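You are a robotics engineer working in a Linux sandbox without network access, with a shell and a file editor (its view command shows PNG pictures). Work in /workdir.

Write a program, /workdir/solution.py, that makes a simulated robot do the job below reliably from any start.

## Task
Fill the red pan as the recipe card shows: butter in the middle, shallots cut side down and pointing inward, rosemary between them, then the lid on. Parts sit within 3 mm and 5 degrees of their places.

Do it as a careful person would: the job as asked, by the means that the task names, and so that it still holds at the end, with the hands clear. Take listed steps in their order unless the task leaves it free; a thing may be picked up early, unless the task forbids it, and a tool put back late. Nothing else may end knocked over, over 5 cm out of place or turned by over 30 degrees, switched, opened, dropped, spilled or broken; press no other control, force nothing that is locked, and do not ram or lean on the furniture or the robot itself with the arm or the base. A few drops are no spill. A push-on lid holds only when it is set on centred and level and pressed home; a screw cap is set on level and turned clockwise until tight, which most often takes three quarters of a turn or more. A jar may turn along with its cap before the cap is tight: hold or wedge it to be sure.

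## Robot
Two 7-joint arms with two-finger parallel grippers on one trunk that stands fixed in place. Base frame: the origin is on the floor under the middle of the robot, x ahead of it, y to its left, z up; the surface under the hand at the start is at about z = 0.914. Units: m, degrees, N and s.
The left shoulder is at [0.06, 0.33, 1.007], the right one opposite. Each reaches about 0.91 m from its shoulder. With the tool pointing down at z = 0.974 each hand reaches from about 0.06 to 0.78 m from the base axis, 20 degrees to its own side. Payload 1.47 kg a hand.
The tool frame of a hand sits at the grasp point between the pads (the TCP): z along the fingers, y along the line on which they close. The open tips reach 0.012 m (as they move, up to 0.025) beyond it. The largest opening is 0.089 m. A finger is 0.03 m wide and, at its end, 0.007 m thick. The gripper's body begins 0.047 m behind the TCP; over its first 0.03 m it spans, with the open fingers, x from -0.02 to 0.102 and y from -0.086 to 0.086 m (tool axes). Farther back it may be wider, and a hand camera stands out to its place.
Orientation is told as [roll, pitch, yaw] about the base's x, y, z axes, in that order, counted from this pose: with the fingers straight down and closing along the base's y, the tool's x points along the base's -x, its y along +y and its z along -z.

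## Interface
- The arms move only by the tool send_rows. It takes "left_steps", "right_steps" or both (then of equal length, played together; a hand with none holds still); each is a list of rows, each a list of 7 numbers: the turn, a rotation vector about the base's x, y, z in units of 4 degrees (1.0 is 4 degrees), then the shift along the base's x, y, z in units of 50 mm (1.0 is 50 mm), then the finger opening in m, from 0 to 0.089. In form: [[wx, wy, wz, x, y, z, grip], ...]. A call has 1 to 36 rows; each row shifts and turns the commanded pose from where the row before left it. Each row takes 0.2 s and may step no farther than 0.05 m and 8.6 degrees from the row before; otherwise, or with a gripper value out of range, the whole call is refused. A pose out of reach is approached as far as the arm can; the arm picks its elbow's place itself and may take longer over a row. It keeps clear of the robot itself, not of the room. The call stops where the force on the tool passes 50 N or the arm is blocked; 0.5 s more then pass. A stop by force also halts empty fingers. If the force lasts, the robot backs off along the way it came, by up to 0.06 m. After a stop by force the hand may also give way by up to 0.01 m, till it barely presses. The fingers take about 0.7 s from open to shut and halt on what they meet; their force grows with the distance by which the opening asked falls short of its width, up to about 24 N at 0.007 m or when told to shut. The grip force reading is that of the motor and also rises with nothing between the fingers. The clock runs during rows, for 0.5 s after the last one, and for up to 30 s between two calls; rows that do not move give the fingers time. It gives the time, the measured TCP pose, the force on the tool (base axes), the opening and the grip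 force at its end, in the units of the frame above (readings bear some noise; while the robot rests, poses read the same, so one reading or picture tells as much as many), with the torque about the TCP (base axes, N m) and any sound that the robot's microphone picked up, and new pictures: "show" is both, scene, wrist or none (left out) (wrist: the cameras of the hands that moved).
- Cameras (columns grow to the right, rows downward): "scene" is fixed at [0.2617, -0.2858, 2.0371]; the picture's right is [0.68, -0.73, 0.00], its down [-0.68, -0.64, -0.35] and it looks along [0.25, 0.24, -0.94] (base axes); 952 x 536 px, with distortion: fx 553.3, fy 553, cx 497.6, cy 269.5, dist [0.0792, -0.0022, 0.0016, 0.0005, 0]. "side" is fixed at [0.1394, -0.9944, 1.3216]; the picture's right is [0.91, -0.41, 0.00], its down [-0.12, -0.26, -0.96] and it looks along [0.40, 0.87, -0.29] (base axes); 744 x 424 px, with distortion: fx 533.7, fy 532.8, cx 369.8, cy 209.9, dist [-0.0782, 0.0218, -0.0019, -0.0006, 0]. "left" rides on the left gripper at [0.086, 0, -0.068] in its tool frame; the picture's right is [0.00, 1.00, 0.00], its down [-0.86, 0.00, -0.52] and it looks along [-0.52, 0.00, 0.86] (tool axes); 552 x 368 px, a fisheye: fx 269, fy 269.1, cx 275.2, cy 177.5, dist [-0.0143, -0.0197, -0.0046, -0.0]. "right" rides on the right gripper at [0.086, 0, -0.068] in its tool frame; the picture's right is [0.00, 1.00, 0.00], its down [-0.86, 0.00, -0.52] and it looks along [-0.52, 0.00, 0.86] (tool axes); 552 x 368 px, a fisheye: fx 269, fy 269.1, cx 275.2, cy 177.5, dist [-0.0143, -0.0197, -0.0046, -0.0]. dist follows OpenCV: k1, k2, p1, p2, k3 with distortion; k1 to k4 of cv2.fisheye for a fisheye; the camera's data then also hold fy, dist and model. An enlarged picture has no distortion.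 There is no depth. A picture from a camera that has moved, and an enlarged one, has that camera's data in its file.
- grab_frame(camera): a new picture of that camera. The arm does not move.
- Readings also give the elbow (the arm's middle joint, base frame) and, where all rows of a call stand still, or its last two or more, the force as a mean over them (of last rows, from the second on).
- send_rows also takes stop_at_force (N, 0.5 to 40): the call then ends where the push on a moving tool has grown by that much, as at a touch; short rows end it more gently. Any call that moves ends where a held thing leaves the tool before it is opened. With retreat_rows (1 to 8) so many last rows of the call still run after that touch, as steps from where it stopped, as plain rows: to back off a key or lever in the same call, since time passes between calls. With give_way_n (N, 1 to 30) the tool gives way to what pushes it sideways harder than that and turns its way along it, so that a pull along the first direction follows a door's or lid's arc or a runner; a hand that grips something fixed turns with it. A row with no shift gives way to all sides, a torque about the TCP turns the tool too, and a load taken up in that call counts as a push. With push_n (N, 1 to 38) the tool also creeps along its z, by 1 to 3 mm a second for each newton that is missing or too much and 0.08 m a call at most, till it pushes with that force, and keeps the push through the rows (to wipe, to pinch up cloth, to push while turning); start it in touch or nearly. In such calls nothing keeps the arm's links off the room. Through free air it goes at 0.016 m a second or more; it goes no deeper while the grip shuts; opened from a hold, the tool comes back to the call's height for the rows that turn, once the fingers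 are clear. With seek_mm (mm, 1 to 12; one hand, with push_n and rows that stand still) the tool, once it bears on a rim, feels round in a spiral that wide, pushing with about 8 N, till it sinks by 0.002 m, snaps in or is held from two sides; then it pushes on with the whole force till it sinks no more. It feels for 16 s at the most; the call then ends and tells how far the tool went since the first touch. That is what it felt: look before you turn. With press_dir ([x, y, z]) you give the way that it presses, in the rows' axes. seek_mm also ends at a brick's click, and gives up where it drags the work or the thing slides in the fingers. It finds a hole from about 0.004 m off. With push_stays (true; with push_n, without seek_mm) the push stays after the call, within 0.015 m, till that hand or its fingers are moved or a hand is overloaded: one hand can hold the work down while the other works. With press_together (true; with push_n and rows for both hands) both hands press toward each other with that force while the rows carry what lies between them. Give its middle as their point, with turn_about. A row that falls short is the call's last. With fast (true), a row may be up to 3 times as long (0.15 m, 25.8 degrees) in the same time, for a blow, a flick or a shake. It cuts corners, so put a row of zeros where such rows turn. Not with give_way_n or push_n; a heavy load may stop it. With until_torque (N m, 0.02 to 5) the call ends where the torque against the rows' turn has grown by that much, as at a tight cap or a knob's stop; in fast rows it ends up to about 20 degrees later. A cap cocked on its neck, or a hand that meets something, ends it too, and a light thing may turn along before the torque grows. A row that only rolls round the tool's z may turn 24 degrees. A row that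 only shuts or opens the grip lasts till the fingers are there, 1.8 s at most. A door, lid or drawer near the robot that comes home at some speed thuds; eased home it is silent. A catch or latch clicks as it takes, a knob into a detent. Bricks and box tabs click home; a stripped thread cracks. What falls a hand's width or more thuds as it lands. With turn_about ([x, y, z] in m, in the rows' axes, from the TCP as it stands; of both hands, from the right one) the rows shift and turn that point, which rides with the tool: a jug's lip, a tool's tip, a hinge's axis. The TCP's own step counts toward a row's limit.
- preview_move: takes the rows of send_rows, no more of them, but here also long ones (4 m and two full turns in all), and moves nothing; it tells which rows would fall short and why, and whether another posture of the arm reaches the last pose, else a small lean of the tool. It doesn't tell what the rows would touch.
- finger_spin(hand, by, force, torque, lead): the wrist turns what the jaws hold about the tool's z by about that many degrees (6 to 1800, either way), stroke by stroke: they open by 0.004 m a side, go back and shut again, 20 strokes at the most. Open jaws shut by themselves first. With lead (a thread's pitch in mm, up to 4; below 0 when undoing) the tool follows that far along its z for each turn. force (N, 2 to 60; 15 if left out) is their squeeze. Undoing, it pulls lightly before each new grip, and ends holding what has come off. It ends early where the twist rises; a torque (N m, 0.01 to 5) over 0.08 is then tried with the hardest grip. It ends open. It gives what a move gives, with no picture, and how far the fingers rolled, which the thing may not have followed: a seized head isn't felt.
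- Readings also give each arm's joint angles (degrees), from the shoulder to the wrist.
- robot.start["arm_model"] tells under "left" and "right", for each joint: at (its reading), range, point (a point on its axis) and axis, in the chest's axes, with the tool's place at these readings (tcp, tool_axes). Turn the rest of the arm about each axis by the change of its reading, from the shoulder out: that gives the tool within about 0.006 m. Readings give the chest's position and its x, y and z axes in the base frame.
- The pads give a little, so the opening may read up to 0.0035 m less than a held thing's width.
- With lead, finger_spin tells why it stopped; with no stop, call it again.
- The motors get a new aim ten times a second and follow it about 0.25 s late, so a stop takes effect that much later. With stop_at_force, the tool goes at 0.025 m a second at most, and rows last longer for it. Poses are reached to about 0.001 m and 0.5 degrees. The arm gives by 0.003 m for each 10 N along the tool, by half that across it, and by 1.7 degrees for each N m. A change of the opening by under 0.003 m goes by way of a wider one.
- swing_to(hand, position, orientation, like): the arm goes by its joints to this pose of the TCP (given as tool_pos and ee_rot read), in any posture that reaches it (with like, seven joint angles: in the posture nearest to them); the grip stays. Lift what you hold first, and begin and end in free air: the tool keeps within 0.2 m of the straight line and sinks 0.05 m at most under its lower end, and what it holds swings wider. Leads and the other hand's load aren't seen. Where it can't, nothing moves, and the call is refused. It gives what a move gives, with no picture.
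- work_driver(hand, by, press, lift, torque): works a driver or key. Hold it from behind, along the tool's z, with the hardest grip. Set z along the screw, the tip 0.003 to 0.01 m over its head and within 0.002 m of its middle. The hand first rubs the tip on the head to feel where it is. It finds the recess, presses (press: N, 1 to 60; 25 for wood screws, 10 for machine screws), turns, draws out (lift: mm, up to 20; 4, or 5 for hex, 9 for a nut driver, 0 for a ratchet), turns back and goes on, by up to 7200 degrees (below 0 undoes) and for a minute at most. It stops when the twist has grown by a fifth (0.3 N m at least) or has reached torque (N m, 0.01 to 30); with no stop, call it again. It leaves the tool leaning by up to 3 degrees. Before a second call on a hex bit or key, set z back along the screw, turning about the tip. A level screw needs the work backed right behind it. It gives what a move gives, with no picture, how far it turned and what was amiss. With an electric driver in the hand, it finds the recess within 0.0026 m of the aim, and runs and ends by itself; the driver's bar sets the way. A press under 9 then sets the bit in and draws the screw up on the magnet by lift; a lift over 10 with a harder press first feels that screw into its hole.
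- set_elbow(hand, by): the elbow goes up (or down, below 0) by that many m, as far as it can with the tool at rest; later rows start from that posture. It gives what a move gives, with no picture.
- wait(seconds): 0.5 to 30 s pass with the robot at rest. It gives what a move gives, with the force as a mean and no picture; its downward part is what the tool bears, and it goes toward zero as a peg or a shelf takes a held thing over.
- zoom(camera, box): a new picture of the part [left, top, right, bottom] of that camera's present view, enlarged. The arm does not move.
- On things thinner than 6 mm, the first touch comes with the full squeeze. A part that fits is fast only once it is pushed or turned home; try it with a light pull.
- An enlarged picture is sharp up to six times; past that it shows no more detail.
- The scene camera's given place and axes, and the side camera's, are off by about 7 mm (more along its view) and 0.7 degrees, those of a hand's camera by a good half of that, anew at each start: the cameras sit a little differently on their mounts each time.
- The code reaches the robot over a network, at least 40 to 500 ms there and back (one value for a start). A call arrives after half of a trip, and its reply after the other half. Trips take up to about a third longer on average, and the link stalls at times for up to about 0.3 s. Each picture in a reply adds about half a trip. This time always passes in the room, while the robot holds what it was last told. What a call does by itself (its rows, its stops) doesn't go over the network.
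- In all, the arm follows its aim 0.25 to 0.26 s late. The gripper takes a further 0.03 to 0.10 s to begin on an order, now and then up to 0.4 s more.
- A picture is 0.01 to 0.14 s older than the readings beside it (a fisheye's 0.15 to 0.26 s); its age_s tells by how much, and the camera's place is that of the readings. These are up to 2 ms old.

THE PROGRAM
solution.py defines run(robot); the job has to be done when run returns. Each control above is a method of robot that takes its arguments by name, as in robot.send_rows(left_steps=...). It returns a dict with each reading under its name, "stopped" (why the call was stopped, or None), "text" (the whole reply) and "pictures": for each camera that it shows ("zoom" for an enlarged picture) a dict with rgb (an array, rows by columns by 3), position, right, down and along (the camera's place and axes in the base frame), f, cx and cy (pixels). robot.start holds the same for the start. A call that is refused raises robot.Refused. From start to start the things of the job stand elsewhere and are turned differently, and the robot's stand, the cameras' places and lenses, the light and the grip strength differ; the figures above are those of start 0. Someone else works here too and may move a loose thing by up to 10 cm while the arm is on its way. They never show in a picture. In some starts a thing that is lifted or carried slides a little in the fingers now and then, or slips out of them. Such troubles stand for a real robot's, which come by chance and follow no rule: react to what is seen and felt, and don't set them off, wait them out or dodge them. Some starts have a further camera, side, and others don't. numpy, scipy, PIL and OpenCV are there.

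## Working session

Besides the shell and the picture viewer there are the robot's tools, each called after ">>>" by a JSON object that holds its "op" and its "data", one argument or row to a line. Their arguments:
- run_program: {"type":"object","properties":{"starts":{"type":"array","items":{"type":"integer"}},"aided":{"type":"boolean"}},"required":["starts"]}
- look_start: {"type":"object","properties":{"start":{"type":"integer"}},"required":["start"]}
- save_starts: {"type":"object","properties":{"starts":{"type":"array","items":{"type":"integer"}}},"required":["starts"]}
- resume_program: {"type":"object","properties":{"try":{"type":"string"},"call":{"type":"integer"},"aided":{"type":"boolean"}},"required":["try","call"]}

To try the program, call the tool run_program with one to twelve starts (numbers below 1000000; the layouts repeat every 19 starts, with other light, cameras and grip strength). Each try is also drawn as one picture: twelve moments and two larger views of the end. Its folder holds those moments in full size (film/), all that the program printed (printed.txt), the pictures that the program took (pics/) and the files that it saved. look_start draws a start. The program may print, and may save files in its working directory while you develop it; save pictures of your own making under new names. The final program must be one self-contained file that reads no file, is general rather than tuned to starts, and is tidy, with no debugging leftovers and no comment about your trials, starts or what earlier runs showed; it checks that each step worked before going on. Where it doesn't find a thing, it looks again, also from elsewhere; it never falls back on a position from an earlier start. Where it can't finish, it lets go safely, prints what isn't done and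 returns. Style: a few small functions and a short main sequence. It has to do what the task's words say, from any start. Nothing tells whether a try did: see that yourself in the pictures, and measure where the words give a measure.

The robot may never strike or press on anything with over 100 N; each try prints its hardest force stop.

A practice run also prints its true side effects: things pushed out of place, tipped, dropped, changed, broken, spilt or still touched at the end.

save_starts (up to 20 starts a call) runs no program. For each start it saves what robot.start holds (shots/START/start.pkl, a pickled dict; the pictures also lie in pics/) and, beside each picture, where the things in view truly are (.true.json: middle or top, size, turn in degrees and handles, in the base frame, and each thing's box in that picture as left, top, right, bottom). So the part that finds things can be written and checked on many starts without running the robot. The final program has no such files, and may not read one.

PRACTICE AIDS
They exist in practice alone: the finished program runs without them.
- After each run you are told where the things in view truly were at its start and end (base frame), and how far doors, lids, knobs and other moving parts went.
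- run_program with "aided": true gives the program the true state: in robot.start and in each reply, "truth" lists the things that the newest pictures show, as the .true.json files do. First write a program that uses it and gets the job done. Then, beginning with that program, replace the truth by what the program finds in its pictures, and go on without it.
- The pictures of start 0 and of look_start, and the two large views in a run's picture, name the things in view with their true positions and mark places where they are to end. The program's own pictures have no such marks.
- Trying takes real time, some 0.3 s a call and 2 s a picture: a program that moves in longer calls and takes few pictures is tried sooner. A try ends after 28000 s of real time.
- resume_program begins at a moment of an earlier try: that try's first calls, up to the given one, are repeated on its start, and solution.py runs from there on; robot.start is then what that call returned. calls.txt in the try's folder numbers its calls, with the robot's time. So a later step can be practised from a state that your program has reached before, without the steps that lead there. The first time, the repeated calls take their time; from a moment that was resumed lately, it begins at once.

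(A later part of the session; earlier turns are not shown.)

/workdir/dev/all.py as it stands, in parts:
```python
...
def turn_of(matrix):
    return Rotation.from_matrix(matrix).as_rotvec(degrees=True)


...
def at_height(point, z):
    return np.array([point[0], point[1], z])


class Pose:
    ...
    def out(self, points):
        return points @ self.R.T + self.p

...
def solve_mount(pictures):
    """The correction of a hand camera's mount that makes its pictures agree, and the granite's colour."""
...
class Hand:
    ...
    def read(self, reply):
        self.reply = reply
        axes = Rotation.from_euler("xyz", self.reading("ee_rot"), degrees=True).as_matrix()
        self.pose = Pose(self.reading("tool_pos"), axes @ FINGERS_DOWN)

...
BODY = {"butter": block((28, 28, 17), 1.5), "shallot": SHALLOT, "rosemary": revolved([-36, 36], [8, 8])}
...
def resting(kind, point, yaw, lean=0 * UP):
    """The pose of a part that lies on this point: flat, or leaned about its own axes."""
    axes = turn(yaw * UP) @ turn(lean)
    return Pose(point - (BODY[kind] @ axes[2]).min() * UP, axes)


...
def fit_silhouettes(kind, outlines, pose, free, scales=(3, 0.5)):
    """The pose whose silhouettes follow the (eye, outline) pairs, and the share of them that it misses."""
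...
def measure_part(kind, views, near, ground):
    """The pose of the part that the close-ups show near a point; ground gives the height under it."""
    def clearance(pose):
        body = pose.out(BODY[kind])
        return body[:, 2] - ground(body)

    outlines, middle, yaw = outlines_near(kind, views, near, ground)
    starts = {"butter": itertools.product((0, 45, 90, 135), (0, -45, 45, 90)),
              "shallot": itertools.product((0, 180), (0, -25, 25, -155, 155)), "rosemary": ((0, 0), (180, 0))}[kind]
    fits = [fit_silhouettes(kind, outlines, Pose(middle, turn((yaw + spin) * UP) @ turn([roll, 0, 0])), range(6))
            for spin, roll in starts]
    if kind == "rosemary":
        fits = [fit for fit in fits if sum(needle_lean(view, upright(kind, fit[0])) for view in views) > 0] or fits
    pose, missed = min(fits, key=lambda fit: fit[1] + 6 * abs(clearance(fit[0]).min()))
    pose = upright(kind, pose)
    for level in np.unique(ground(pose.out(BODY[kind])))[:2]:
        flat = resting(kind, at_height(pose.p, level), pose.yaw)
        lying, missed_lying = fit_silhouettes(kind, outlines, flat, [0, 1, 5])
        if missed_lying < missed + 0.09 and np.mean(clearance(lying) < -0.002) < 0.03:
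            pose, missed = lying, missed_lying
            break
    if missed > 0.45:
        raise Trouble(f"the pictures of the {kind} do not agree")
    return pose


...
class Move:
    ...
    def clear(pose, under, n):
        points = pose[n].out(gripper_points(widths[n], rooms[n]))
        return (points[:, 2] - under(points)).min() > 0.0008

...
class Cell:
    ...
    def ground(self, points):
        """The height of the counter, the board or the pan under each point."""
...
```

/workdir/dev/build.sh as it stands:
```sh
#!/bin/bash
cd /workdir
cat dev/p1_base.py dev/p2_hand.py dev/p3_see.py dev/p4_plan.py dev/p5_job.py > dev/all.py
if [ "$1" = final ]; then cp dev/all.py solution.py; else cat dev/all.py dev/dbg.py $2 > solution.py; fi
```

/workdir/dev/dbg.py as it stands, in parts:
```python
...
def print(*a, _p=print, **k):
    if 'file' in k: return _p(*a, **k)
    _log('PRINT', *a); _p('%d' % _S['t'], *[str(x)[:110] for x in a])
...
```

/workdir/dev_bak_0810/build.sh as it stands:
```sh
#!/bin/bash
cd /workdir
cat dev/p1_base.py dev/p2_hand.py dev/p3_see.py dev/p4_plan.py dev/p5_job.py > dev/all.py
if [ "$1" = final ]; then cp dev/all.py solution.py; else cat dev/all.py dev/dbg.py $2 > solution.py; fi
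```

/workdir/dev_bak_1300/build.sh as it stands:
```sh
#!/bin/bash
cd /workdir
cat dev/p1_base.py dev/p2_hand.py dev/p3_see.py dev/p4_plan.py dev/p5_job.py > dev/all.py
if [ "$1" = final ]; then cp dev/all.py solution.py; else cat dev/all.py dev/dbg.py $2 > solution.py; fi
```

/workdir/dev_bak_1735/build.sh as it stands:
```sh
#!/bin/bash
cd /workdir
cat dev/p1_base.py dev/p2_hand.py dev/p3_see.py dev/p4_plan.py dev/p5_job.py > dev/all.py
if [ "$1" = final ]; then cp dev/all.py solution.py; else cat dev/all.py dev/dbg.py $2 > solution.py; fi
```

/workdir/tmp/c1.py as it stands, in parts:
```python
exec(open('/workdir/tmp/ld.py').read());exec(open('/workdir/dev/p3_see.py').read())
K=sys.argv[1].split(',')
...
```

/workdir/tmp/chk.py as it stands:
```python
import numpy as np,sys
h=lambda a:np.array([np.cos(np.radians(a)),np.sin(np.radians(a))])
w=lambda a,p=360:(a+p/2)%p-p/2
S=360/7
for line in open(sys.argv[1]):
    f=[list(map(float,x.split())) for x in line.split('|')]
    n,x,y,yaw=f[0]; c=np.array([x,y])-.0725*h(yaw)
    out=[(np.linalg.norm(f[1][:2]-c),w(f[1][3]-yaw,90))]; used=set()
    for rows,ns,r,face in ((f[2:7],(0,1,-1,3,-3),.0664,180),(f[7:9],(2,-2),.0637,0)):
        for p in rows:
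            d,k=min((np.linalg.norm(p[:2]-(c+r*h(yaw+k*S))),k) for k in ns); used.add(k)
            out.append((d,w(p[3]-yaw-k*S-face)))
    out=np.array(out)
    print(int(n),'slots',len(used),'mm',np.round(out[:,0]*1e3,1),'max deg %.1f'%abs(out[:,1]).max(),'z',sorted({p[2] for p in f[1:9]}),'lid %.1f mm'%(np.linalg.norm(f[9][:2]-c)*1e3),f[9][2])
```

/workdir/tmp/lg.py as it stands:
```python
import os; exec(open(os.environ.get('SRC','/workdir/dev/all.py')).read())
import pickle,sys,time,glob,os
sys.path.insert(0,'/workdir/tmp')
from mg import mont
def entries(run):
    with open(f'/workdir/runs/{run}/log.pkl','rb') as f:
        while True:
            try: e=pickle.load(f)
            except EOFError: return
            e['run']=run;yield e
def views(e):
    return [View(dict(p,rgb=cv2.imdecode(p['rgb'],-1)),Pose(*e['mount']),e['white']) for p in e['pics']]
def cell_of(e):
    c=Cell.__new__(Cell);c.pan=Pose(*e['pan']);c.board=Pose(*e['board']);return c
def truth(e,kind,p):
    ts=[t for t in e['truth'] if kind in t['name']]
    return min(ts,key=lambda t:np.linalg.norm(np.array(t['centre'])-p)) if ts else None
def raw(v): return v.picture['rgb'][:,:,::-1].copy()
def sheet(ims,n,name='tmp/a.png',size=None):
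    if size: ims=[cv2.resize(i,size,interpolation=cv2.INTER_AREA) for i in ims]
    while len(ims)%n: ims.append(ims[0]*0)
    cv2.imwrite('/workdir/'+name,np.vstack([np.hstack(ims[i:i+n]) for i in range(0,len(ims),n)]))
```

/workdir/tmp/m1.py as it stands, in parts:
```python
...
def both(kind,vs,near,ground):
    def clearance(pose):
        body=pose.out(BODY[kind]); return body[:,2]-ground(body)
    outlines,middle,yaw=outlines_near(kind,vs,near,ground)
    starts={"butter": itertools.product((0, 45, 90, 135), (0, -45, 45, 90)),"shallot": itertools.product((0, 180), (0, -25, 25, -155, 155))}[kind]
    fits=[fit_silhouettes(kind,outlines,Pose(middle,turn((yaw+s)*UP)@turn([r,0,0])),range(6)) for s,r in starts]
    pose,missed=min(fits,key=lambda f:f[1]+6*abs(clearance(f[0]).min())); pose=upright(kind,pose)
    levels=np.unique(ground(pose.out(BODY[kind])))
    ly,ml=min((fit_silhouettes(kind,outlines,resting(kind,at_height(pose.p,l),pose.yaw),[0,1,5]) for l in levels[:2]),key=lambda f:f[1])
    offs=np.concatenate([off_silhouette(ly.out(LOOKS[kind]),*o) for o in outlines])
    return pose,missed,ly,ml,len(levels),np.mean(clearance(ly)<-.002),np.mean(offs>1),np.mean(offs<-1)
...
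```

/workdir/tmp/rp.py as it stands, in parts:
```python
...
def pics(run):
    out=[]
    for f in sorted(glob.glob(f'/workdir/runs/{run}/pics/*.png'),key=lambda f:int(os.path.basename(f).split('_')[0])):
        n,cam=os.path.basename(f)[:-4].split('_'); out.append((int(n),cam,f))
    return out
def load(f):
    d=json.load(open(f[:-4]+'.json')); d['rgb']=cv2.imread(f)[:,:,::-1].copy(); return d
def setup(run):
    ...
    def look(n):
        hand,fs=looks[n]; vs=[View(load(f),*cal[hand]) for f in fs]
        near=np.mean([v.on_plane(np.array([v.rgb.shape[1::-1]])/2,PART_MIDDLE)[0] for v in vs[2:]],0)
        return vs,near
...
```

```bash
cd /workdir; python - <<'E'
p='dev/p3_see.py'
s=open(p).read()
old='''    for level in np.unique(ground(pose.out(BODY[kind])))[:2]:
        flat = resting(kind, at_height(pose.p, level), pose.yaw)
        lying, missed_lying = fit_silhouettes(kind, outlines, flat, [0, 1, 5])
        if missed_lying < missed + 0.09 and np.mean(clearance(lying) < -0.002) < 0.03:
'''
new='''    levels = np.unique(ground(pose.out(BODY[kind])))
    likelier_flat = 0.25 if len(levels) == 1 else 0.09
    for level in levels[:2]:
        flat = resting(kind, at_height(pose.p, level), pose.yaw)
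        lying, missed_lying = fit_silhouettes(kind, outlines, flat, [0, 1, 5])
        if missed_lying < min(missed + likelier_flat, 0.45) and np.mean(clearance(lying) < -0.002) < 0.03:
'''
assert old in s
open(p,'w').write(s.replace(old,new))
E
cat dev/p1_base.py dev/p2_hand.py dev/p3_see.py dev/p4_plan.py dev/p5_job.py > dev/all.py
export OMP_NUM_THREADS=1; cat tmp/n7.py
sed 's/not in (.shallot.,.butter.)/!="rosemary"/; s/starts={"butter"/starts={"rosemary":((0,0),(180,0)),"butter"/' tmp/m1.py > tmp/m2.py
(timeout 560 python tmp/m2.py 028_start79 028_start82 028_start88 028_start89 028_start90 028_start92 028_start94 028_start96 026_start76 026_start77 026_start82 026_start83 026_start89 026_start91 026_start94 022_start1 022_start13 022_start16 022_start18 022_start6 022_start8 020_start26 020_start3 020_start45 020_start7 > tmp/m2.txt 2>&1 &)
python tmp/rp.py 029_start159 shallot 890 1101 1186 1242 1290 1343 1399 1452 1505; sleep 200; wc -l tmp/m2.txt;  echo FLAT; awk '$5<3 && $11>0.045' tmp/m2.txt | sort -k11 -n | cut -c1-150; echo TILTED; awk '$5>=3 && ($7>4||$11>.05)' tmp/m2.txt | sort -k11 -n | cut -c1-150
```

```text
exec(open('/workdir/tmp/lg.py').read())
SAT=float(sys.argv[1])
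def dull(e):
    vs=views(e)
    for v in vs: m=v.rgb.mean(-1,keepdims=True); v.rgb=np.ascontiguousarray(m+(v.rgb-m)*SAT)
    return vs
_fs=fit_silhouettes; M=[]
def fit_silhouettes(*a,**k):
    o=_fs(*a,**k); M.append(o[1]); return o
R={}
for e in pickle.load(open('/workdir/tmp/set_rosemary.pkl','rb')):
    vs=dull(e); c=cell_of(e); near=np.array(e['point']); t=truth(e,'rosemary',near); M.clear()
    if gap(t['centre'],near)>.03: continue
    g={PAN_FLOOR:'pan',BOARD_TOP:'board',COUNTER:'counter'}.get(float(c.ground(np.array(t['centre']))),'?')
    try: p=measure_part('rosemary',vs[2:],near,c.ground)
    except Trouble as x: print(e['run'],e['n'],g,x,np.round(M,2)); continue
    d=(p.p-t['centre'])*1000; dy=wrap(p.yaw-t['yaw']); m=min(M)
    flat=t['tilt']%45==0
    R.setdefault(g,[]).append((m,*p.R.T@d,dy))
    if np.linalg.norm(d)>3 or abs(dy)>3 or flat!=(p.tilt<1) or m>.36: print(e['run'],e['n'],g,np.round(p.R.T@d,1),'yaw %.1f tilt %.0f/%d missed %.2f'%(dy,p.tilt,t['tilt'],m))
for g,x in R.items(): x=np.array(x); print(g,len(x),'mean',x.mean(0).round(2),'std',x.std(0).round(2),'max missed %.2f'%x[:,0].max())
[ 0.7317193  -0.16252431  0.919     ] -79.34719908190891
890 [ 0.9 -0.5  0. ] yaw 1.2 tilt 0.0
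1101 [-1.4 -0.2  0. ] yaw 0.2 tilt 0.0
1186 [ 0.8 -0.5  0. ] yaw 1.3 tilt 0.0
1242 [-0.3  0.5  0. ] yaw 0.6 tilt 0.0
1290 [-0.1  0.4  0. ] yaw 0.5 tilt 0.0
1343 [-0.4  0.1  0. ] yaw 1.2 tilt 0.0
1399 [0.1 0.6 0. ] yaw 1.1 tilt 0.0
1452 [0.3 0.7 0. ] yaw 1.1 tilt 0.0
1505 [0.9 0.3 0. ] yaw 1.0 tilt 0.0
169 tmp/m2.txt
FLAT
TILTED
026_start83 1008 rosemary true 25 fit 20 missed 0.13 margin 0.10 levels 2 sunk 0.00 out 0.01 in 0.36 err [ 1.3 -0.1  2. ]
028_start96 585 rosemary true 7 fit 7 missed 0.13 margin 0.11 levels 2 sunk 0.03 out 0.10 in 0.17 err [-1.6  0.8 -3. ]
026_start77 614 rosemary true 7 fit 7 missed 0.14 margin 0.15 levels 2 sunk 0.03 out 0.13 in 0.17 err [-1.2  0.9 -3. ]
026_start82 712 rosemary true 112 fit 13 missed 0.25 margin 0.16 levels 2 sunk 0.11 out 0.12 in 0.45 err [-2.1 -1.1 -7. ]
028_start82 990 rosemary true 16 fit 9 missed 0.17 margin 0.20 levels 2 sunk 0.00 out 0.11 in 0.37 err [-0.3  2.5  6. ]
026_start82 606 rosemary true 16 fit 10 missed 0.16 margin 0.22 levels 2 sunk 0.00 out 0.11 in 0.38 err [-0.1  2.4  6. ]
026_start91 791 rosemary true 19 fit 17 missed 0.15 margin 0.29 levels 2 sunk 0.00 out 0.21 in 0.30 err [-0.9 -0.8  5. ]
```

```bash
cd /workdir; bash dev/build.sh final; awk 'length>120{print FILENAME": "FNR": "length}' solution.py; python -c "import ast;ast.parse(open('solution.py').read())"; diff tmp/final_v3.py solution.py; cp solution.py tmp/final_v4.py; pgrep -af "tmp/m2.py"
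```

```text
635c635,637
<     for level in np.unique(ground(pose.out(BODY[kind])))[:2]:
---
>     levels = np.unique(ground(pose.out(BODY[kind])))
>     likelier_flat = 0.25 if len(levels) == 1 else 0.09
>     for level in levels[:2]:
638c640
<         if missed_lying < missed + 0.09 and np.mean(clearance(lying) < -0.002) < 0.03:
---
>         if missed_lying < min(missed + likelier_flat, 0.45) and np.mean(clearance(lying) < -0.002) < 0.03:
```

>>> {"op": "run_program", "data": {
  "starts": [162,163,164,165,166,167,168,169,172,175,178,197]
}}

```text
start 162: the program ran to its end; ended at 1086 s after 655 calls; force stops 0; side effects: none; picture: runs/030_start162/film.png
truly, at the start (base frame, m): red enamel pan middle [0.468, -0.184, 0.939], turned -125.0 degrees; butter pat middle [0.296, 0.114, 0.922], turned 95.0 degrees; shallot half middle [0.608, 0.322, 0.931], turned -51.0 degrees; shallot half middle [0.537, 0.162, 0.935], turned -32.0 degrees; shallot half middle [0.364, 0.327, 0.935], turned 42.0 degrees; shallot half middle [0.641, 0.209, 0.929], turned -89.0 degrees; shallot half middle [0.469, 0.327, 0.932], turned -48.0 degrees; rosemary sprig middle [0.368, 0.166, 0.934], turned -12.0 degrees; rosemary sprig middle [0.419, 0.218, 0.934], turned 3.0 degrees; glass pan lid middle [0.442, -0.381, 0.94], turned -85.0 degrees; bamboo board middle [0.483, 0.202, 0.92], turned -94.0 degrees
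truly, at the end (base frame, m): red enamel pan middle [0.468, -0.184, 0.939], turned -125.0 degrees; butter pat middle [0.51, -0.124, 0.927], turned 55.0 degrees; shallot half middle [0.568, -0.094, 0.928], turned -150.0 degrees; shallot half middle [0.529, -0.189, 0.928], turned 106.0 degrees; shallot half middle [0.521, -0.058, 0.928], turned -99.0 degrees; shallot half middle [0.471, -0.179, 0.928], turned 55.0 degrees; shallot half middle [0.443, -0.13, 0.928], turned 4.0 degrees; rosemary sprig middle [0.569, -0.149, 0.927], turned -22.0 degrees; rosemary sprig middle [0.468, -0.078, 0.927], turned 132.0 degrees; glass pan lid middle [0.51, -0.125, 0.983], turned -52.0 degrees; bamboo board middle [0.483, 0.202, 0.92], turned -94.0 degrees
truly, parts that move: island cupboard left door turns from 0 (shut) to 95 (open) degrees: 0 at the start, 0 to 0 on the way, 0 at the end
shallot: the fingers shut on nothing; looking again
Done: the pan is filled and its lid is on.

start 163: the program ran to its end; ended at 1155 s after 687 calls; force stops 0; side effects: none; picture: runs/030_start163/film.png
truly, at the start (base frame, m): red enamel pan middle [0.468, -0.184, 0.939], turned -125.0 degrees; butter pat middle [0.415, 0.297, 0.929], turned 176.0 degrees; shallot half middle [0.353, 0.103, 0.935], turned 21.0 degrees; shallot half middle [0.505, 0.144, 0.935], turned -133.0 degrees; shallot half middle [0.619, 0.236, 0.93], turned 60.0 degrees; shallot half middle [0.569, 0.317, 0.923], turned -34.0 degrees; shallot half middle [0.635, 0.123, 0.923], turned -126.0 degrees; rosemary sprig middle [0.3, 0.193, 0.922], turned -105.0 degrees; rosemary sprig middle [0.427, 0.227, 0.934], turned -8.0 degrees; glass pan lid middle [0.469, -0.441, 0.94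], turned -89.0 degrees; bamboo board middle [0.465, 0.17, 0.92], turned -90.0 degrees
truly, at the end (base frame, m): red enamel pan middle [0.468, -0.184, 0.939], turned -125.0 degrees; butter pat middle [0.51, -0.125, 0.927], turned -125.0 degrees; shallot half middle [0.472, -0.179, 0.928], turned 55.0 degrees; shallot half middle [0.442, -0.129, 0.928], turned 5.0 degrees; shallot half middle [0.567, -0.093, 0.928], turned -150.0 degrees; shallot half middle [0.521, -0.06, 0.928], turned -99.0 degrees; shallot half middle [0.528, -0.189, 0.928], turned 107.0 degrees; rosemary sprig middle [0.466, -0.077, 0.927], turned 132.0 degrees; rosemary sprig middle [0.569, -0.148, 0.927], turned -22.0 degrees; glass pan lid middle [0.509, -0.125, 0.983], turned -50.0 degrees; bamboo board middle [0.465, 0.17, 0.92], turned -90.0 degrees
Done: the pan is filled and its lid is on.

start 164: the program ran to its end; ended at 1243 s after 686 calls; force stops 0; side effects: none; picture: runs/030_start164/film.png
truly, at the start (base frame, m): red enamel pan middle [0.568, -0.185, 0.939], turned -125.0 degrees; butter pat middle [0.473, 0.136, 0.934], turned 109.0 degrees; shallot half middle [0.66, 0.191, 0.935], turned -89.0 degrees; shallot half middle [0.746, 0.174, 0.923], turned -96.0 degrees; shallot half middle [0.718, 0.292, 0.931], turned -84.0 degrees; shallot half middle [0.627, 0.094, 0.935], turned 86.0 degrees; shallot half middle [0.417, 0.188, 0.923], turned -101.0 degrees; rosemary sprig middle [0.624, 0.305, 0.922], turned -8.0 degrees; rosemary sprig middle [0.509, 0.291, 0.922], turned -17.0 degrees; glass pan lid middle [0.553, -0.418, 0.94], turned -88.0 degrees; bamboo board middle [0.58, 0.16, 0.92], turned -90.0 degrees
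truly, at the end (base frame, m): red enamel pan middle [0.568, -0.185, 0.939], turned -125.0 degrees; butter pat middle [0.61, -0.125, 0.927], turned 145.0 degrees; shallot half middle [0.571, -0.18, 0.928], turned 55.0 degrees; shallot half middle [0.668, -0.094, 0.928], turned -150.0 degrees; shallot half middle [0.621, -0.06, 0.928], turned -99.0 degrees; shallot half middle [0.627, -0.189, 0.928], turned 106.0 degrees; shallot half middle [0.544, -0.129, 0.928], turned 3.0 degrees; rosemary sprig middle [0.669, -0.15, 0.927], turned -23.0 degrees; rosemary sprig middle [0.568, -0.078, 0.927], turned 132.0 degrees; glass pan lid middle [0.61, -0.124, 0.983], turned -61.0 degrees
Done: the pan is filled and its lid is on.

start 165: the program ran to its end; ended at 1294 s after 686 calls; force stops 0; side effects: none; picture: runs/030_start165/film.png
truly, at the start (base frame, m): red enamel pan middle [0.52, -0.242, 0.939], turned -123.0 degrees; butter pat middle [0.591, 0.135, 0.934], turned -138.0 degrees; shallot half middle [0.402, 0.238, 0.932], turned 97.0 degrees; shallot half middle [0.479, 0.177, 0.935], turned 22.0 degrees; shallot half middle [0.693, 0.086, 0.923], turned -88.0 degrees; shallot half middle [0.645, 0.194, 0.935], turned 1.0 degrees; shallot half middle [0.559, 0.263, 0.923], turned -153.0 degrees; rosemary sprig middle [0.56, 0.051, 0.934], turned -84.0 degrees; rosemary sprig middle [0.357, 0.136, 0.922], turned -56.0 degrees; glass pan lid middle [0.525, -0.474, 0.94], turned -86.0 degrees; bamboo board middle [0.53, 0.11, 0.92], turned -90.0 degrees
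truly, at the end (base frame, m): red enamel pan middle [0.52, -0.242, 0.939], turned -123.0 degrees; butter pat middle [0.56, -0.182, 0.927], turned -123.0 degrees; shallot half middle [0.569, -0.116, 0.928], turned -97.0 degrees; shallot half middle [0.524, -0.237, 0.928], turned 57.0 degrees; shallot half middle [0.58, -0.245, 0.928], turned 108.0 degrees; shallot half middle [0.494, -0.188, 0.928], turned 6.0 degrees; shallot half middle [0.617, -0.147, 0.928], turned -149.0 degrees; rosemary sprig middle [0.62, -0.204, 0.927], turned -20.0 degrees; rosemary sprig middle [0.515, -0.135, 0.927], turned 134.0 degrees; glass pan lid middle [0.559, -0.181, 0.983], turned -51.0 degrees
lid: the lid is not in view; looking again
Done: the pan is filled and its lid is on.

start 166: the program ran to its end; ended at 1523 s after 887 calls; force stops 0; side effects: none; picture: runs/030_start166/film.png
truly, at the start (base frame, m): red enamel pan middle [0.464, -0.242, 0.939], turned -123.0 degrees; butter pat middle [0.325, 0.22, 0.932], turned 52.0 degrees; shallot half middle [0.628, 0.279, 0.923], turned 89.0 degrees; shallot half middle [0.545, 0.287, 0.928], turned 122.0 degrees; shallot half middle [0.564, 0.203, 0.935], turned 13.0 degrees; shallot half middle [0.439, 0.111, 0.935], turned 32.0 degrees; shallot half middle [0.317, 0.083, 0.93], turned -149.0 degrees; rosemary sprig middle [0.404, 0.283, 0.922], turned -32.0 degrees; rosemary sprig middle [0.587, 0.13, 0.934], turned 171.0 degrees; glass pan lid middle [0.505, -0.49, 0.94], turned -93.0 degrees; bamboo board middle [0.476, 0.143, 0.92], turned -87.0 degrees
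truly, at the end (base frame, m): red enamel pan middle [0.464, -0.242, 0.939], turned -123.0 degrees; butter pat middle [0.504, -0.181, 0.927], turned -33.0 degrees; shallot half middle [0.561, -0.146, 0.928], turned -149.0 degrees; shallot half middle [0.437, -0.188, 0.928], turned 6.0 degrees; shallot half middle [0.512, -0.115, 0.928], turned -96.0 degrees; shallot half middle [0.524, -0.245, 0.928], turned 109.0 degrees; shallot half middle [0.468, -0.236, 0.928], turned 58.0 degrees; rosemary sprig middle [0.458, -0.135, 0.927], turned 134.0 degrees; rosemary sprig middle [0.564, -0.202, 0.927], turned -20.0 degrees; glass pan lid middle [0.503, -0.181, 0.983], turned -58.0 degrees; bamboo board middle [0.476, 0.143, 0.92], turned -87.0 degrees; recipe card middle [0.749, -0.425, 1.047], turned -90.0 degrees
shallot: stopped in row 14 (right hand): the held thing left the tool; the commanded pose is now the measured one; looking again
shallot: stopped in row 11 (right hand): the held thing left the tool; the commanded pose is now the measured one; looking again
rosemary: stopped in row 21 (left hand): the held thing left the tool; the commanded pose is now the measured one; looking again
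Done: the pan is filled and its lid is on.

start 167: the program ran to its end; ended at 1668 s after 860 calls; force stops 0; side effects: none; picture: runs/030_start167/film.png
truly, at the start (base frame, m): red enamel pan middle [0.568, -0.185, 0.939], turned -125.0 degrees; butter pat middle [0.411, 0.16, 0.922], turned 115.0 degrees; shallot half middle [0.668, 0.245, 0.935], turned 35.0 degrees; shallot half middle [0.76, 0.276, 0.923], turned -42.0 degrees; shallot half middle [0.528, 0.304, 0.923], turned 163.0 degrees; shallot half middle [0.431, 0.097, 0.931], turned 101.0 degrees; shallot half middle [0.532, 0.095, 0.935], turned -159.0 degrees; rosemary sprig middle [0.737, 0.129, 0.929], turned -165.0 degrees; rosemary sprig middle [0.626, 0.126, 0.934], turned -150.0 degrees; glass pan lid middle [0.603, -0.387, 0.94], turned -92.0 degrees; bamboo board middle [0.58, 0.16, 0.92], turned -90.0 degrees
truly, at the end (base frame, m): red enamel pan middle [0.568, -0.185, 0.939], turned -125.0 degrees; butter pat middle [0.61, -0.125, 0.927], turned 145.0 degrees; shallot half middle [0.543, -0.129, 0.928], turned 4.0 degrees; shallot half middle [0.668, -0.094, 0.928], turned -151.0 degrees; shallot half middle [0.621, -0.06, 0.928], turned -100.0 degrees; shallot half middle [0.572, -0.18, 0.928], turned 56.0 degrees; shallot half middle [0.628, -0.189, 0.928], turned 107.0 degrees; rosemary sprig middle [0.567, -0.077, 0.927], turned 132.0 degrees; rosemary sprig middle [0.669, -0.15, 0.927], turned -22.0 degrees; glass pan lid middle [0.61, -0.126, 0.983], turned -66.0 degrees
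shallot: stopped in row 3 (left hand): the held thing left the tool; the commanded pose is now the measured one; looking again
shallot: stopped in row 13 (right hand): the held thing left the tool; the commanded pose is now the measured one; looking again
shallot: stopped in row 4 (left hand): the held thing left the tool; the commanded pose is now the measured one; looking again
shallot: no shallot is in view where it was expected; looking again
Done: the pan is filled and its lid is on.

start 168: the program ran to its end; ended at 1212 s after 633 calls; force stops 0; side effects: none; picture: runs/030_start168/film.png
truly, at the start (base frame, m): red enamel pan middle [0.426, -0.192, 0.939], turned -120.0 degrees; butter pat middle [0.417, 0.083, 0.934], turned -51.0 degrees; shallot half middle [0.566, 0.296, 0.923], turned -161.0 degrees; shallot half middle [0.489, 0.309, 0.923], turned -107.0 degrees; shallot half middle [0.424, 0.169, 0.935], turned -81.0 degrees; shallot half middle [0.398, 0.242, 0.935], turned 129.0 degrees; shallot half middle [0.592, 0.156, 0.93], turned -176.0 degrees; rosemary sprig middle [0.24, 0.092, 0.922], turned -92.0 degrees; rosemary sprig middle [0.324, 0.072, 0.934], turned 7.0 degrees; glass pan lid middle [0.45, -0.442, 0.94], turned -97.0 degrees; bamboo board middle [0.43, 0.16, 0.92], turned -90.0 degrees
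truly, at the end (base frame, m): red enamel pan middle [0.426, -0.192, 0.939], turned -120.0 degrees; butter pat middle [0.462, -0.13, 0.927], turned -30.0 degrees; shallot half middle [0.517, -0.093, 0.928], turned -145.0 degrees; shallot half middle [0.396, -0.141, 0.928], turned 9.0 degrees; shallot half middle [0.467, -0.063, 0.928], turned -95.0 degrees; shallot half middle [0.429, -0.187, 0.928], turned 59.0 degrees; shallot half middle [0.486, -0.192, 0.928], turned 111.0 degrees; rosemary sprig middle [0.415, -0.087, 0.927], turned 137.0 degrees; rosemary sprig middle [0.522, -0.149, 0.927], turned -17.0 degrees; glass pan lid middle [0.462, -0.13, 0.983], turned -54.0 degrees; bamboo board middle [0.43, 0.16, 0.92], turned -90.0 degrees; recipe card middle [0.707, -0.364, 1.047], turned -92.0 degrees
truly, parts that move: island cupboard left door turns from 0 (shut) to 95 (open) degrees: 0 at the start, 0 to 0 on the way, 0 at the end
shallot: stopped in row 10 (right hand): the held thing left the tool; the commanded pose is now the measured one; looking again
shallot: the fingers shut on nothing; looking again
Done: the pan is filled and its lid is on.

start 169: the program ran to its end; ended at 1366 s after 721 calls; force stops 0; side effects: none; picture: runs/030_start169/film.png
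truly, at the start (base frame, m): red enamel pan middle [0.618, -0.234, 0.939], turned -125.0 degrees; butter pat middle [0.732, 0.166, 0.934], turned 43.0 degrees; shallot half middle [0.804, 0.123, 0.923], turned -61.0 degrees; shallot half middle [0.524, 0.061, 0.935], turned 70.0 degrees; shallot half middle [0.664, 0.163, 0.935], turned -98.0 degrees; shallot half middle [0.68, 0.26, 0.923], turned -85.0 degrees; shallot half middle [0.569, 0.254, 0.923], turned 50.0 degrees; rosemary sprig middle [0.597, 0.088, 0.934], turned -79.0 degrees; rosemary sprig middle [0.509, 0.195, 0.934], turned 80.0 degrees; glass pan lid middle [0.618, -0.47, 0.94], turned -75.0 degrees
truly, at the end (base frame, m): red enamel pan middle [0.618, -0.234, 0.939], turned -125.0 degrees; butter pat middle [0.659, -0.175, 0.927], turned -124.0 degrees; shallot half middle [0.593, -0.179, 0.928], turned 4.0 degrees; shallot half middle [0.678, -0.239, 0.928], turned 107.0 degrees; shallot half middle [0.622, -0.229, 0.928], turned 55.0 degrees; shallot half middle [0.719, -0.142, 0.928], turned -150.0 degrees; shallot half middle [0.67, -0.11, 0.928], turned -99.0 degrees; rosemary sprig middle [0.719, -0.2, 0.927], turned -22.0 degrees; rosemary sprig middle [0.617, -0.128, 0.927], turned 132.0 degrees; glass pan lid middle [0.66, -0.176, 0.983], turned -46.0 degrees
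shallot: stopped in row 3 (left hand): the held thing left the tool; the commanded pose is now the measured one; looking again
Done: the pan is filled and its lid is on.

start 172: the program ran to its end; ended at 1336 s after 683 calls; force stops 0; side effects: none; picture: runs/030_start172/film.png
truly, at the start (base frame, m): red enamel pan middle [0.418, -0.334, 0.939], turned -125.0 degrees; butter pat middle [0.379, 0.057, 0.934], turned 104.0 degrees; shallot half middle [0.466, 0.022, 0.935], turned 53.0 degrees; shallot half middle [0.481, 0.18, 0.93], turned 42.0 degrees; shallot half middle [0.627, 0.173, 0.93], turned -48.0 degrees; shallot half middle [0.322, 0.152, 0.923], turned 83.0 degrees; shallot half middle [0.385, 0.139, 0.935], turned -137.0 degrees; rosemary sprig middle [0.648, 0.028, 0.925], turned 16.0 degrees; rosemary sprig middle [0.32, 0.004, 0.922], turned -100.0 degrees; glass pan lid middle [0.391, -0.59, 0.94], turned -91.0 degrees; bamboo board middle [0.475, 0.051, 0.92], turned -92.0 degrees
truly, at the end (base frame, m): red enamel pan middle [0.418, -0.334, 0.939], turned -125.0 degrees; butter pat middle [0.46, -0.276, 0.927], turned 55.0 degrees; shallot half middle [0.478, -0.339, 0.928], turned 107.0 degrees; shallot half middle [0.47, -0.209, 0.928], turned -99.0 degrees; shallot half middle [0.518, -0.243, 0.928], turned -151.0 degrees; shallot half middle [0.393, -0.28, 0.928], turned 4.0 degrees; shallot half middle [0.422, -0.33, 0.928], turned 55.0 degrees; rosemary sprig middle [0.519, -0.3, 0.927], turned -22.0 degrees; rosemary sprig middle [0.417, -0.228, 0.927], turned 132.0 degrees; glass pan lid middle [0.46, -0.275, 0.983], turned -45.0 degrees; recipe card middle [0.708, -0.503, 1.047], turned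 -88.0 degrees
shallot: the fingers shut on nothing; looking again
Done: the pan is filled and its lid is on.

start 175: the program ran to its end; ended at 987 s after 610 calls; force stops 0; side effects: none; picture: runs/030_start175/film.png
truly, at the start (base frame, m): red enamel pan middle [0.518, -0.284, 0.939], turned -125.0 degrees; butter pat middle [0.631, 0.145, 0.934], turned -61.0 degrees; shallot half middle [0.529, 0.212, 0.935], turned -179.0 degrees; shallot half middle [0.661, 0.201, 0.935], turned -160.0 degrees; shallot half middle [0.561, 0.092, 0.935], turned 22.0 degrees; shallot half middle [0.351, 0.155, 0.923], turned -44.0 degrees; shallot half middle [0.462, 0.143, 0.935], turned -13.0 degrees; rosemary sprig middle [0.714, 0.032, 0.922], turned -149.0 degrees; rosemary sprig middle [0.414, 0.038, 0.934], turned 87.0 degrees; glass pan lid middle [0.48, -0.511, 0.94], turned -88.0 degrees; bamboo board middle [0.522, 0.098, 0.92], turned -88.0 degrees
truly, at the end (base frame, m): red enamel pan middle [0.518, -0.284, 0.939], turned -125.0 degrees; butter pat middle [0.56, -0.226, 0.927], turned -35.0 degrees; shallot half middle [0.571, -0.16, 0.928], turned -99.0 degrees; shallot half middle [0.619, -0.192, 0.928], turned -151.0 degrees; shallot half middle [0.579, -0.29, 0.928], turned 107.0 degrees; shallot half middle [0.493, -0.229, 0.928], turned 4.0 degrees; shallot half middle [0.522, -0.279, 0.928], turned 55.0 degrees; rosemary sprig middle [0.62, -0.25, 0.927], turned -22.0 degrees; rosemary sprig middle [0.517, -0.178, 0.927], turned 132.0 degrees; glass pan lid middle [0.559, -0.225, 0.983], turned -52.0 degrees
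Done: the pan is filled and its lid is on.

start 178: the program ran to its end; ended at 1472 s after 863 calls; force stops 0; side effects: none; picture: runs/030_start178/film.png
truly, at the start (base frame, m): red enamel pan middle [0.745, -0.234, 0.939], turned -79.0 degrees; butter pat middle [0.527, 0.156, 0.934], turned -112.0 degrees; shallot half middle [0.46, 0.195, 0.935], turned 139.0 degrees; shallot half middle [0.583, 0.123, 0.935], turned 41.0 degrees; shallot half middle [0.516, 0.275, 0.923], turned -68.0 degrees; shallot half middle [0.304, 0.058, 0.923], turned -116.0 degrees; shallot half middle [0.664, 0.151, 0.923], turned 33.0 degrees; rosemary sprig middle [0.422, 0.159, 0.932], turned 159.0 degrees; rosemary sprig middle [0.415, -0.068, 0.922], turned 135.0 degrees; glass pan lid middle [0.892, -0.405, 0.94], turned -32.0 degrees; bamboo board middle [0.502, 0.067, 0.92], turned -43.0 degrees
truly, at the end (base frame, m): red enamel pan middle [0.745, -0.234, 0.939], turned -79.0 degrees; butter pat middle [0.731, -0.164, 0.927], turned -169.0 degrees; shallot half middle [0.749, -0.098, 0.928], turned -106.0 degrees; shallot half middle [0.744, -0.229, 0.928], turned 101.0 degrees; shallot half middle [0.692, -0.11, 0.928], turned -53.0 degrees; shallot half middle [0.688, -0.214, 0.928], turned 50.0 degrees; shallot half middle [0.79, -0.194, 0.928], turned 152.0 degrees; rosemary sprig middle [0.668, -0.161, 0.927], turned 178.0 degrees; rosemary sprig middle [0.789, -0.138, 0.927], turned 24.0 degrees; glass pan lid middle [0.732, -0.164, 0.983], turned -13.0 degrees
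Done: the pan is filled and its lid is on.

start 197: the program ran to its end; ended at 1820 s after 868 calls; force stops 0; side effects: none; picture: runs/030_start197/film.png
truly, at the start (base frame, m): red enamel pan middle [0.745, -0.234, 0.939], turned -79.0 degrees; butter pat middle [0.527, 0.156, 0.934], turned -112.0 degrees; shallot half middle [0.46, 0.195, 0.935], turned 139.0 degrees; shallot half middle [0.583, 0.123, 0.935], turned 41.0 degrees; shallot half middle [0.516, 0.275, 0.923], turned -68.0 degrees; shallot half middle [0.304, 0.058, 0.923], turned -116.0 degrees; shallot half middle [0.664, 0.151, 0.923], turned 33.0 degrees; rosemary sprig middle [0.422, 0.159, 0.932], turned 159.0 degrees; rosemary sprig middle [0.415, -0.068, 0.922], turned 135.0 degrees; glass pan lid middle [0.892, -0.405, 0.94], turned -32.0 degrees; bamboo board middle [0.502, 0.067, 0.92], turned -43.0 degrees
truly, at the end (base frame, m): red enamel pan middle [0.745, -0.234, 0.939], turned -79.0 degrees; butter pat middle [0.731, -0.163, 0.927], turned -169.0 degrees; shallot half middle [0.743, -0.228, 0.928], turned 100.0 degrees; shallot half middle [0.748, -0.099, 0.928], turned -106.0 degrees; shallot half middle [0.692, -0.11, 0.928], turned -53.0 degrees; shallot half middle [0.687, -0.214, 0.928], turned 50.0 degrees; shallot half middle [0.789, -0.195, 0.928], turned 152.0 degrees; rosemary sprig middle [0.667, -0.16, 0.927], turned 178.0 degrees; rosemary sprig middle [0.789, -0.137, 0.927], turned 23.0 degrees; glass pan lid middle [0.73, -0.162, 0.983], turned -13.0 degrees
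butter: the pictures of the butter do not agree; looking again
shallot: the pictures of the shallot do not agree; looking again
shallot: stopped in row 3 (left hand): the held thing left the tool; the commanded pose is now the measured one; looking again
shallot: the pictures of the shallot do not agree; looking again
shallot: the pictures of the shallot do not agree; looking again
Done: the pan is filled and its lid is on.
```

```bash
cd /workdir; cmp solution.py tmp/final_v4.py && echo same; cat > tmp/ends5.txt <<'E'
162 0.468 -0.184 -125|0.51 -0.124 0.927 55|0.568 -0.094 0.928 -150|0.529 -0.189 0.928 106|0.521 -0.058 0.928 -99|0.471 -0.179 0.928 55|0.443 -0.13 0.928 4|0.569 -0.149 0.927 -22|0.468 -0.078 0.927 132|0.51 -0.125 0.983
163 0.468 -0.184 -125|0.51 -0.125 0.927 -125|0.472 -0.179 0.928 55|0.442 -0.129 0.928 5|0.567 -0.093 0.928 -150|0.521 -0.06 0.928 -99|0.528 -0.189 0.928 107|0.466 -0.077 0.927 132|0.569 -0.148 0.927 -22|0.509 -0.125 0.983
164 0.568 -0.185 -125|0.61 -0.125 0.927 145|0.571 -0.18 0.928 55|0.668 -0.094 0.928 -150|0.621 -0.06 0.928 -99|0.627 -0.189 0.928 106|0.544 -0.129 0.928 3|0.669 -0.15 0.927 -23|0.568 -0.078 0.927 132|0.61 -0.124 0.983
165 0.52 -0.242 -123|0.56 -0.182 0.927 -123|0.569 -0.116 0.928 -97|0.524 -0.237 0.928 57|0.58 -0.245 0.928 108|0.494 -0.188 0.928 6|0.617 -0.147 0.928 -149|0.62 -0.204 0.927 -20|0.515 -0.135 0.927 134|0.559 -0.181 0.983
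166 0.464 -0.242 -123|0.504 -0.181 0.927 -33|0.561 -0.146 0.928 -149|0.437 -0.188 0.928 6|0.512 -0.115 0.928 -96|0.524 -0.245 0.928 109|0.468 -0.236 0.928 58|0.458 -0.135 0.927 134|0.564 -0.202 0.927 -20|0.503 -0.181 0.983
167 0.568 -0.185 -125|0.61 -0.125 0.927 145|0.543 -0.129 0.928 4|0.668 -0.094 0.928 -151|0.621 -0.06 0.928 -100|0.572 -0.18 0.928 56|0.628 -0.189 0.928 107|0.567 -0.077 0.927 132|0.669 -0.15 0.927 -22|0.61 -0.126 0.983
168 0.426 -0.192 -120|0.462 -0.13 0.927 -30|0.517 -0.093 0.928 -145|0.396 -0.141 0.928 9|0.467 -0.063 0.928 -95|0.429 -0.187 0.928 59|0.486 -0.192 0.928 111|0.415 -0.087 0.927 137|0.522 -0.149 0.927 -17|0.462 -0.13 0.983
169 0.618 -0.234 -125|0.659 -0.175 0.927 -124|0.593 -0.179 0.928 4|0.678 -0.239 0.928 107|0.622 -0.229 0.928 55|0.719 -0.142 0.928 -150|0.67 -0.11 0.928 -99|0.719 -0.2 0.927 -22|0.617 -0.128 0.927 132|0.66 -0.176 0.983
172 0.418 -0.334 -125|0.46 -0.276 0.927 55|0.478 -0.339 0.928 107|0.47 -0.209 0.928 -99|0.518 -0.243 0.928 -151|0.393 -0.28 0.928 4|0.422 -0.33 0.928 55|0.519 -0.3 0.927 -22|0.417 -0.228 0.927 132|0.46 -0.275 0.983
175 0.518 -0.284 -125|0.56 -0.226 0.927 -35|0.571 -0.16 0.928 -99|0.619 -0.192 0.928 -151|0.579 -0.29 0.928 107|0.493 -0.229 0.928 4|0.522 -0.279 0.928 55|0.62 -0.25 0.927 -22|0.517 -0.178 0.927 132|0.559 -0.225 0.983
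178 0.745 -0.234 -79|0.731 -0.164 0.927 -169|0.749 -0.098 0.928 -106|0.744 -0.229 0.928 101|0.692 -0.11 0.928 -53|0.688 -0.214 0.928 50|0.79 -0.194 0.928 152|0.668 -0.161 0.927 178|0.789 -0.138 0.927 24|0.732 -0.164 0.983
197 0.745 -0.234 -79|0.731 -0.163 0.927 -169|0.743 -0.228 0.928 100|0.748 -0.099 0.928 -106|0.692 -0.11 0.928 -53|0.687 -0.214 0.928 50|0.789 -0.195 0.928 152|0.667 -0.16 0.927 178|0.789 -0.137 0.927 23|0.73 -0.162 0.983
E
python tmp/chk.py tmp/ends5.txt; cat runs/030_start*/printed.txt | sed 's/stopped in row [0-9]* (.* hand): //' | cut -c1-60 | sort | uniq -c; ls runs/030_start197/pics | grep png | sort -n | head -40 | tr '\n' ' '
```

```text
same
162 slots 7 mm [0.7 1.9 0.9 1.3 0.5 1.3 0.6 1.3] max deg 0.7 z [0.927, 0.928] lid 0.6 mm 0.983
163 slots 7 mm [0.6 0.5 1.3 1.  1.2 0.8 0.9 0.7] max deg 1.4 z [0.927, 0.928] lid 0.7 mm 0.983
164 slots 7 mm [0.7 0.5 1.  0.7 1.4 1.  0.6 1.2] max deg 0.9 z [0.927, 0.928] lid 1.7 mm 0.983
165 slots 7 mm [1.  1.3 0.7 0.9 0.7 0.8 1.1 0.5] max deg 0.4 z [0.927, 0.928] lid 0.5 mm 0.983
166 slots 7 mm [0.5 1.  0.5 0.3 0.9 1.1 1.2 1.3] max deg 1.3 z [0.927, 0.928] lid 0.5 mm 0.983
167 slots 7 mm [0.7 0.8 1.  0.7 0.5 0.5 1.4 0.6] max deg 1.0 z [0.927, 0.928] lid 0.6 mm 0.983
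168 slots 7 mm [0.8 1.2 2.  0.2 0.3 1.1 1.2 1.5] max deg 1.0 z [0.927, 0.928] lid 0.8 mm 0.983
169 slots 7 mm [0.7 0.4 0.8 0.5 1.5 1.  1.4 0.6] max deg 1.0 z [0.927, 0.928] lid 1.4 mm 0.983
172 slots 7 mm [1.4 0.8 0.3 1.  1.3 1.1 1.4 0.6] max deg 0.6 z [0.927, 0.928] lid 0.6 mm 0.983
175 slots 7 mm [1.4 1.2 1.5 1.8 0.4 0.5 2.  0.6] max deg 0.6 z [0.927, 0.928] lid 0.7 mm 0.983
178 slots 7 mm [1.2 1.1 1.  0.7 0.6 0.4 0.6 1. ] max deg 1.3 z [0.927, 0.928] lid 1.4 mm 0.983
197 slots 7 mm [0.2 0.8 0.4 0.7 1.3 1.8 0.9 0.4] max deg 1.3 z [0.927, 0.928] lid 1.4 mm 0.983
     12 Done: the pan is filled and its lid is on.
      1 butter: the pictures of the butter do not agree; looking aga
      1 lid: the lid is not in view; looking again
      1 rosemary: the held thing left the tool; the commanded pose i
      1 shallot: no shallot is in view where it was expected; lookin
      3 shallot: the fingers shut on nothing; looking again
      8 shallot: the held thing left the tool; the commanded pose is
      3 shallot: the pictures of the shallot do not agree; looking a
000_left.png 000_right.png 000_scene.png 000_side.png 007_scene.png 008_right.png 009_left.png 010_side.png 013_left.png 015_left.png 018_left.png 020_left.png 023_left.png 029_right.png 031_right.png 034_right.png 037_right.png 039_right.png 046_left.png 047_zoom.png 049_left.png 050_zoom.png 053_left.png 055_left.png 058_left.png 060_left.png 063_left.png 068_right.png 070_right.png 073_right.png 075_right.png 077_right.png 081_right.png 082_zoom.png 084_right.png 085_zoom.png 108_right.png 109_zoom.png 111_right.png 112_zoom.png 
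```

View /workdir/runs/030_start197/film.png

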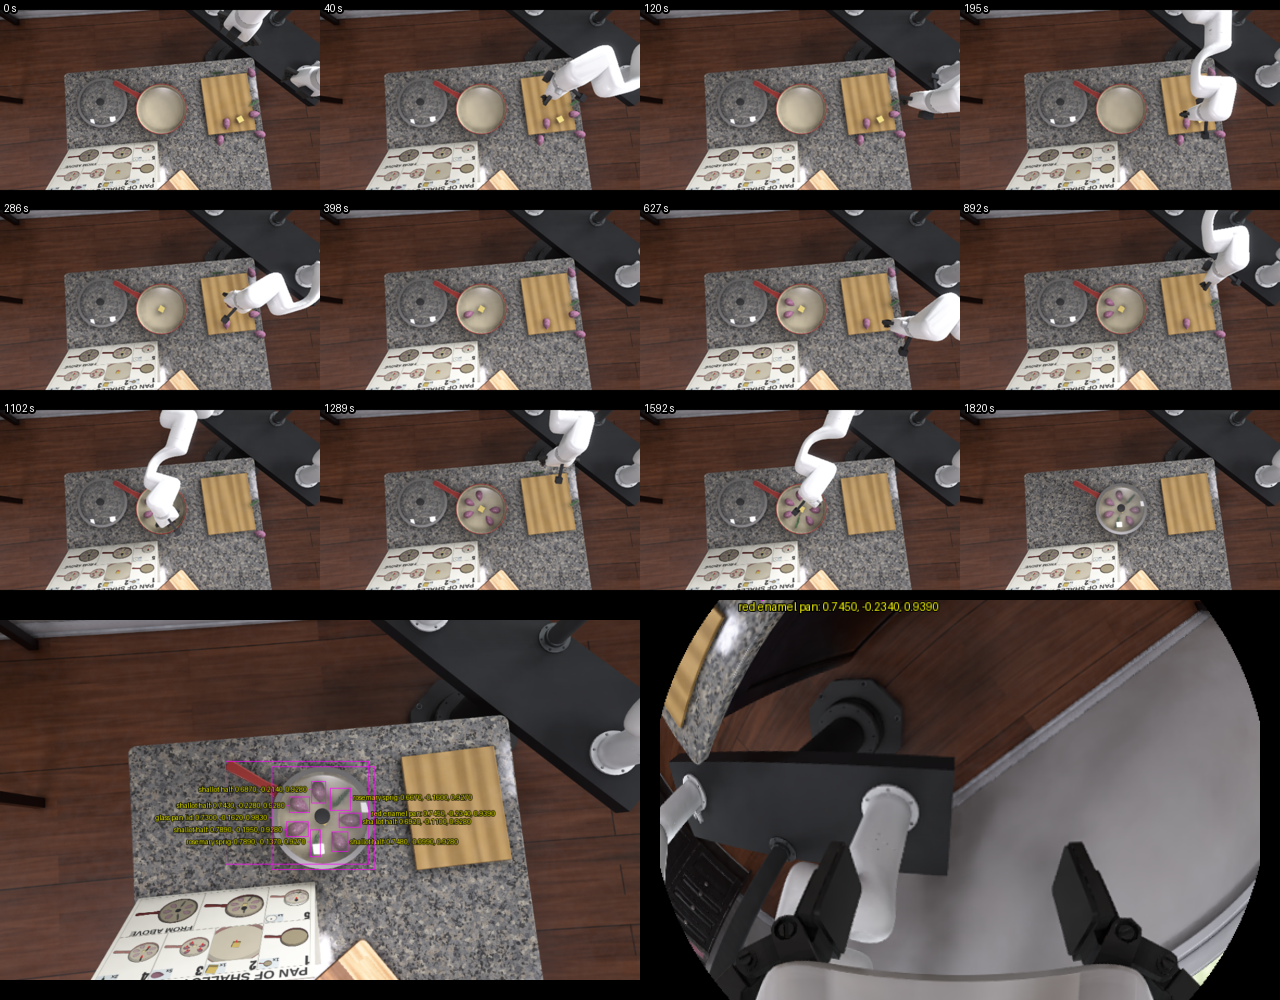

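```bash
cd /workdir; cat > tmp/rr.py <<'E'
exec(open('/workdir/tmp/rp.py').read().split("if __name__")[0])
run=sys.argv[1]; c,looks,look=setup(run); ims=[]
P=pics(run)
for hand in ('left','right'):
    fs=[f for n,cam,f in P if cam==hand and n>0]
    ns=[n for n,cam,f in P if cam==hand and n>0]
    zs={n-1 for n,cam,f in P if cam=='zoom'}
    sw=[f for n,f in zip(ns,fs) if n not in zs][1:]
    for i in range(0,len(sw)-4,5):
        try: m,w=solve_mount([load(f) for f in sw[i:i+5]]); print(hand,os.path.basename(sw[i]),np.round(m.p*1e3,1),np.round(turn_of(m.R),2),np.round(w))
        except Trouble as t: print(hand,i,t)
_fs=fit_silhouettes; M=[]
def fit_silhouettes(*a,**k):
    o=_fs(*a,**k); M.append(o[1]); return o
for n,(hand,fs) in looks.items():
    if hand!='left': continue
    vs,near=look(n); k='butter' if n<60 else 'shallot'; M.clear()
    try: p=measure_part(k,vs[2:],near,c.ground); print(n,k,p.p.round(4),'tilt %.0f missed %.2f'%(p.tilt,min(M)))
    except Trouble as t: print(n,k,near.round(3),t,np.round(min(M+[9]),2))
    ims+=[raw(v) for v in vs[2:]]
sheet(ims,6,size=(250,250))
E
OMP_NUM_THREADS=1 timeout 560 python tmp/rr.py 030_start197
```

```text
left 013_left.png [-3.5 -1.5  6.6] [-0.03 -0.31  0.54] [173. 168. 169.]
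left 053_left.png [-3.2 -1.4  6. ] [-0.04 -0.34  0.56] [182. 178. 179.]
left 186_left.png [-3.6 -1.2  5.7] [-0.05 -0.27  0.42] [164. 160. 160.]
left 302_left.png [-3.5 -1.4  5.8] [-0.04 -0.29  0.5 ] [190. 187. 187.]
left 335_left.png [-3.5 -1.4  5.7] [-0.05 -0.33  0.58] [173. 167. 166.]
left 367_left.png [-3.4 -1.3  6. ] [-0.03 -0.3   0.51] [173. 170. 170.]
right 029_right.png [ 2.5  0.3 -6.8] [ 0.05 -0.38  0.01] [92. 89. 89.]
right 068_right.png [ 2.4 -0.1 -6.5] [-0.02 -0.39  0.03] [98. 96. 96.]
right 199_right.png [ 2.6  0.1 -6.8] [ 0.02 -0.4   0.05] [99. 97. 97.]
right 315_right.png [ 2.1 -0.  -6.2] [ 0.03 -0.35 -0.02] [102.  99.  99.]
right 348_right.png [ 2.4 -0.2 -7.1] [-0.02 -0.41  0.14] [102.  99.  99.]
right 380_right.png [ 2.5  0.3 -6.7] [ 0.05 -0.42  0.12] [91. 88. 88.]
right 856_right.png [ 2.2  0.2 -7.1] [ 0.01 -0.33  0.01] [97. 94. 95.]
50 butter [0.545 0.198 0.93 ] the pictures of the butter do not agree 0.7
121 shallot [0.6643 0.1507 0.9235] tilt 0 missed 0.38
183 shallot [0.596 0.117 0.93 ] the pictures of the shallot do not agree 0.57
333 shallot [0.596 0.126 0.93 ] the pictures of the shallot do not agree 0.47
365 shallot [0.528 0.261 0.93 ] the pictures of the shallot do not agree 0.57
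460 shallot [0.588 0.106 0.93 ] the pictures of the shallot do not agree 0.47
524 shallot [0.5174 0.2739 0.9235] tilt 0 missed 0.42
```

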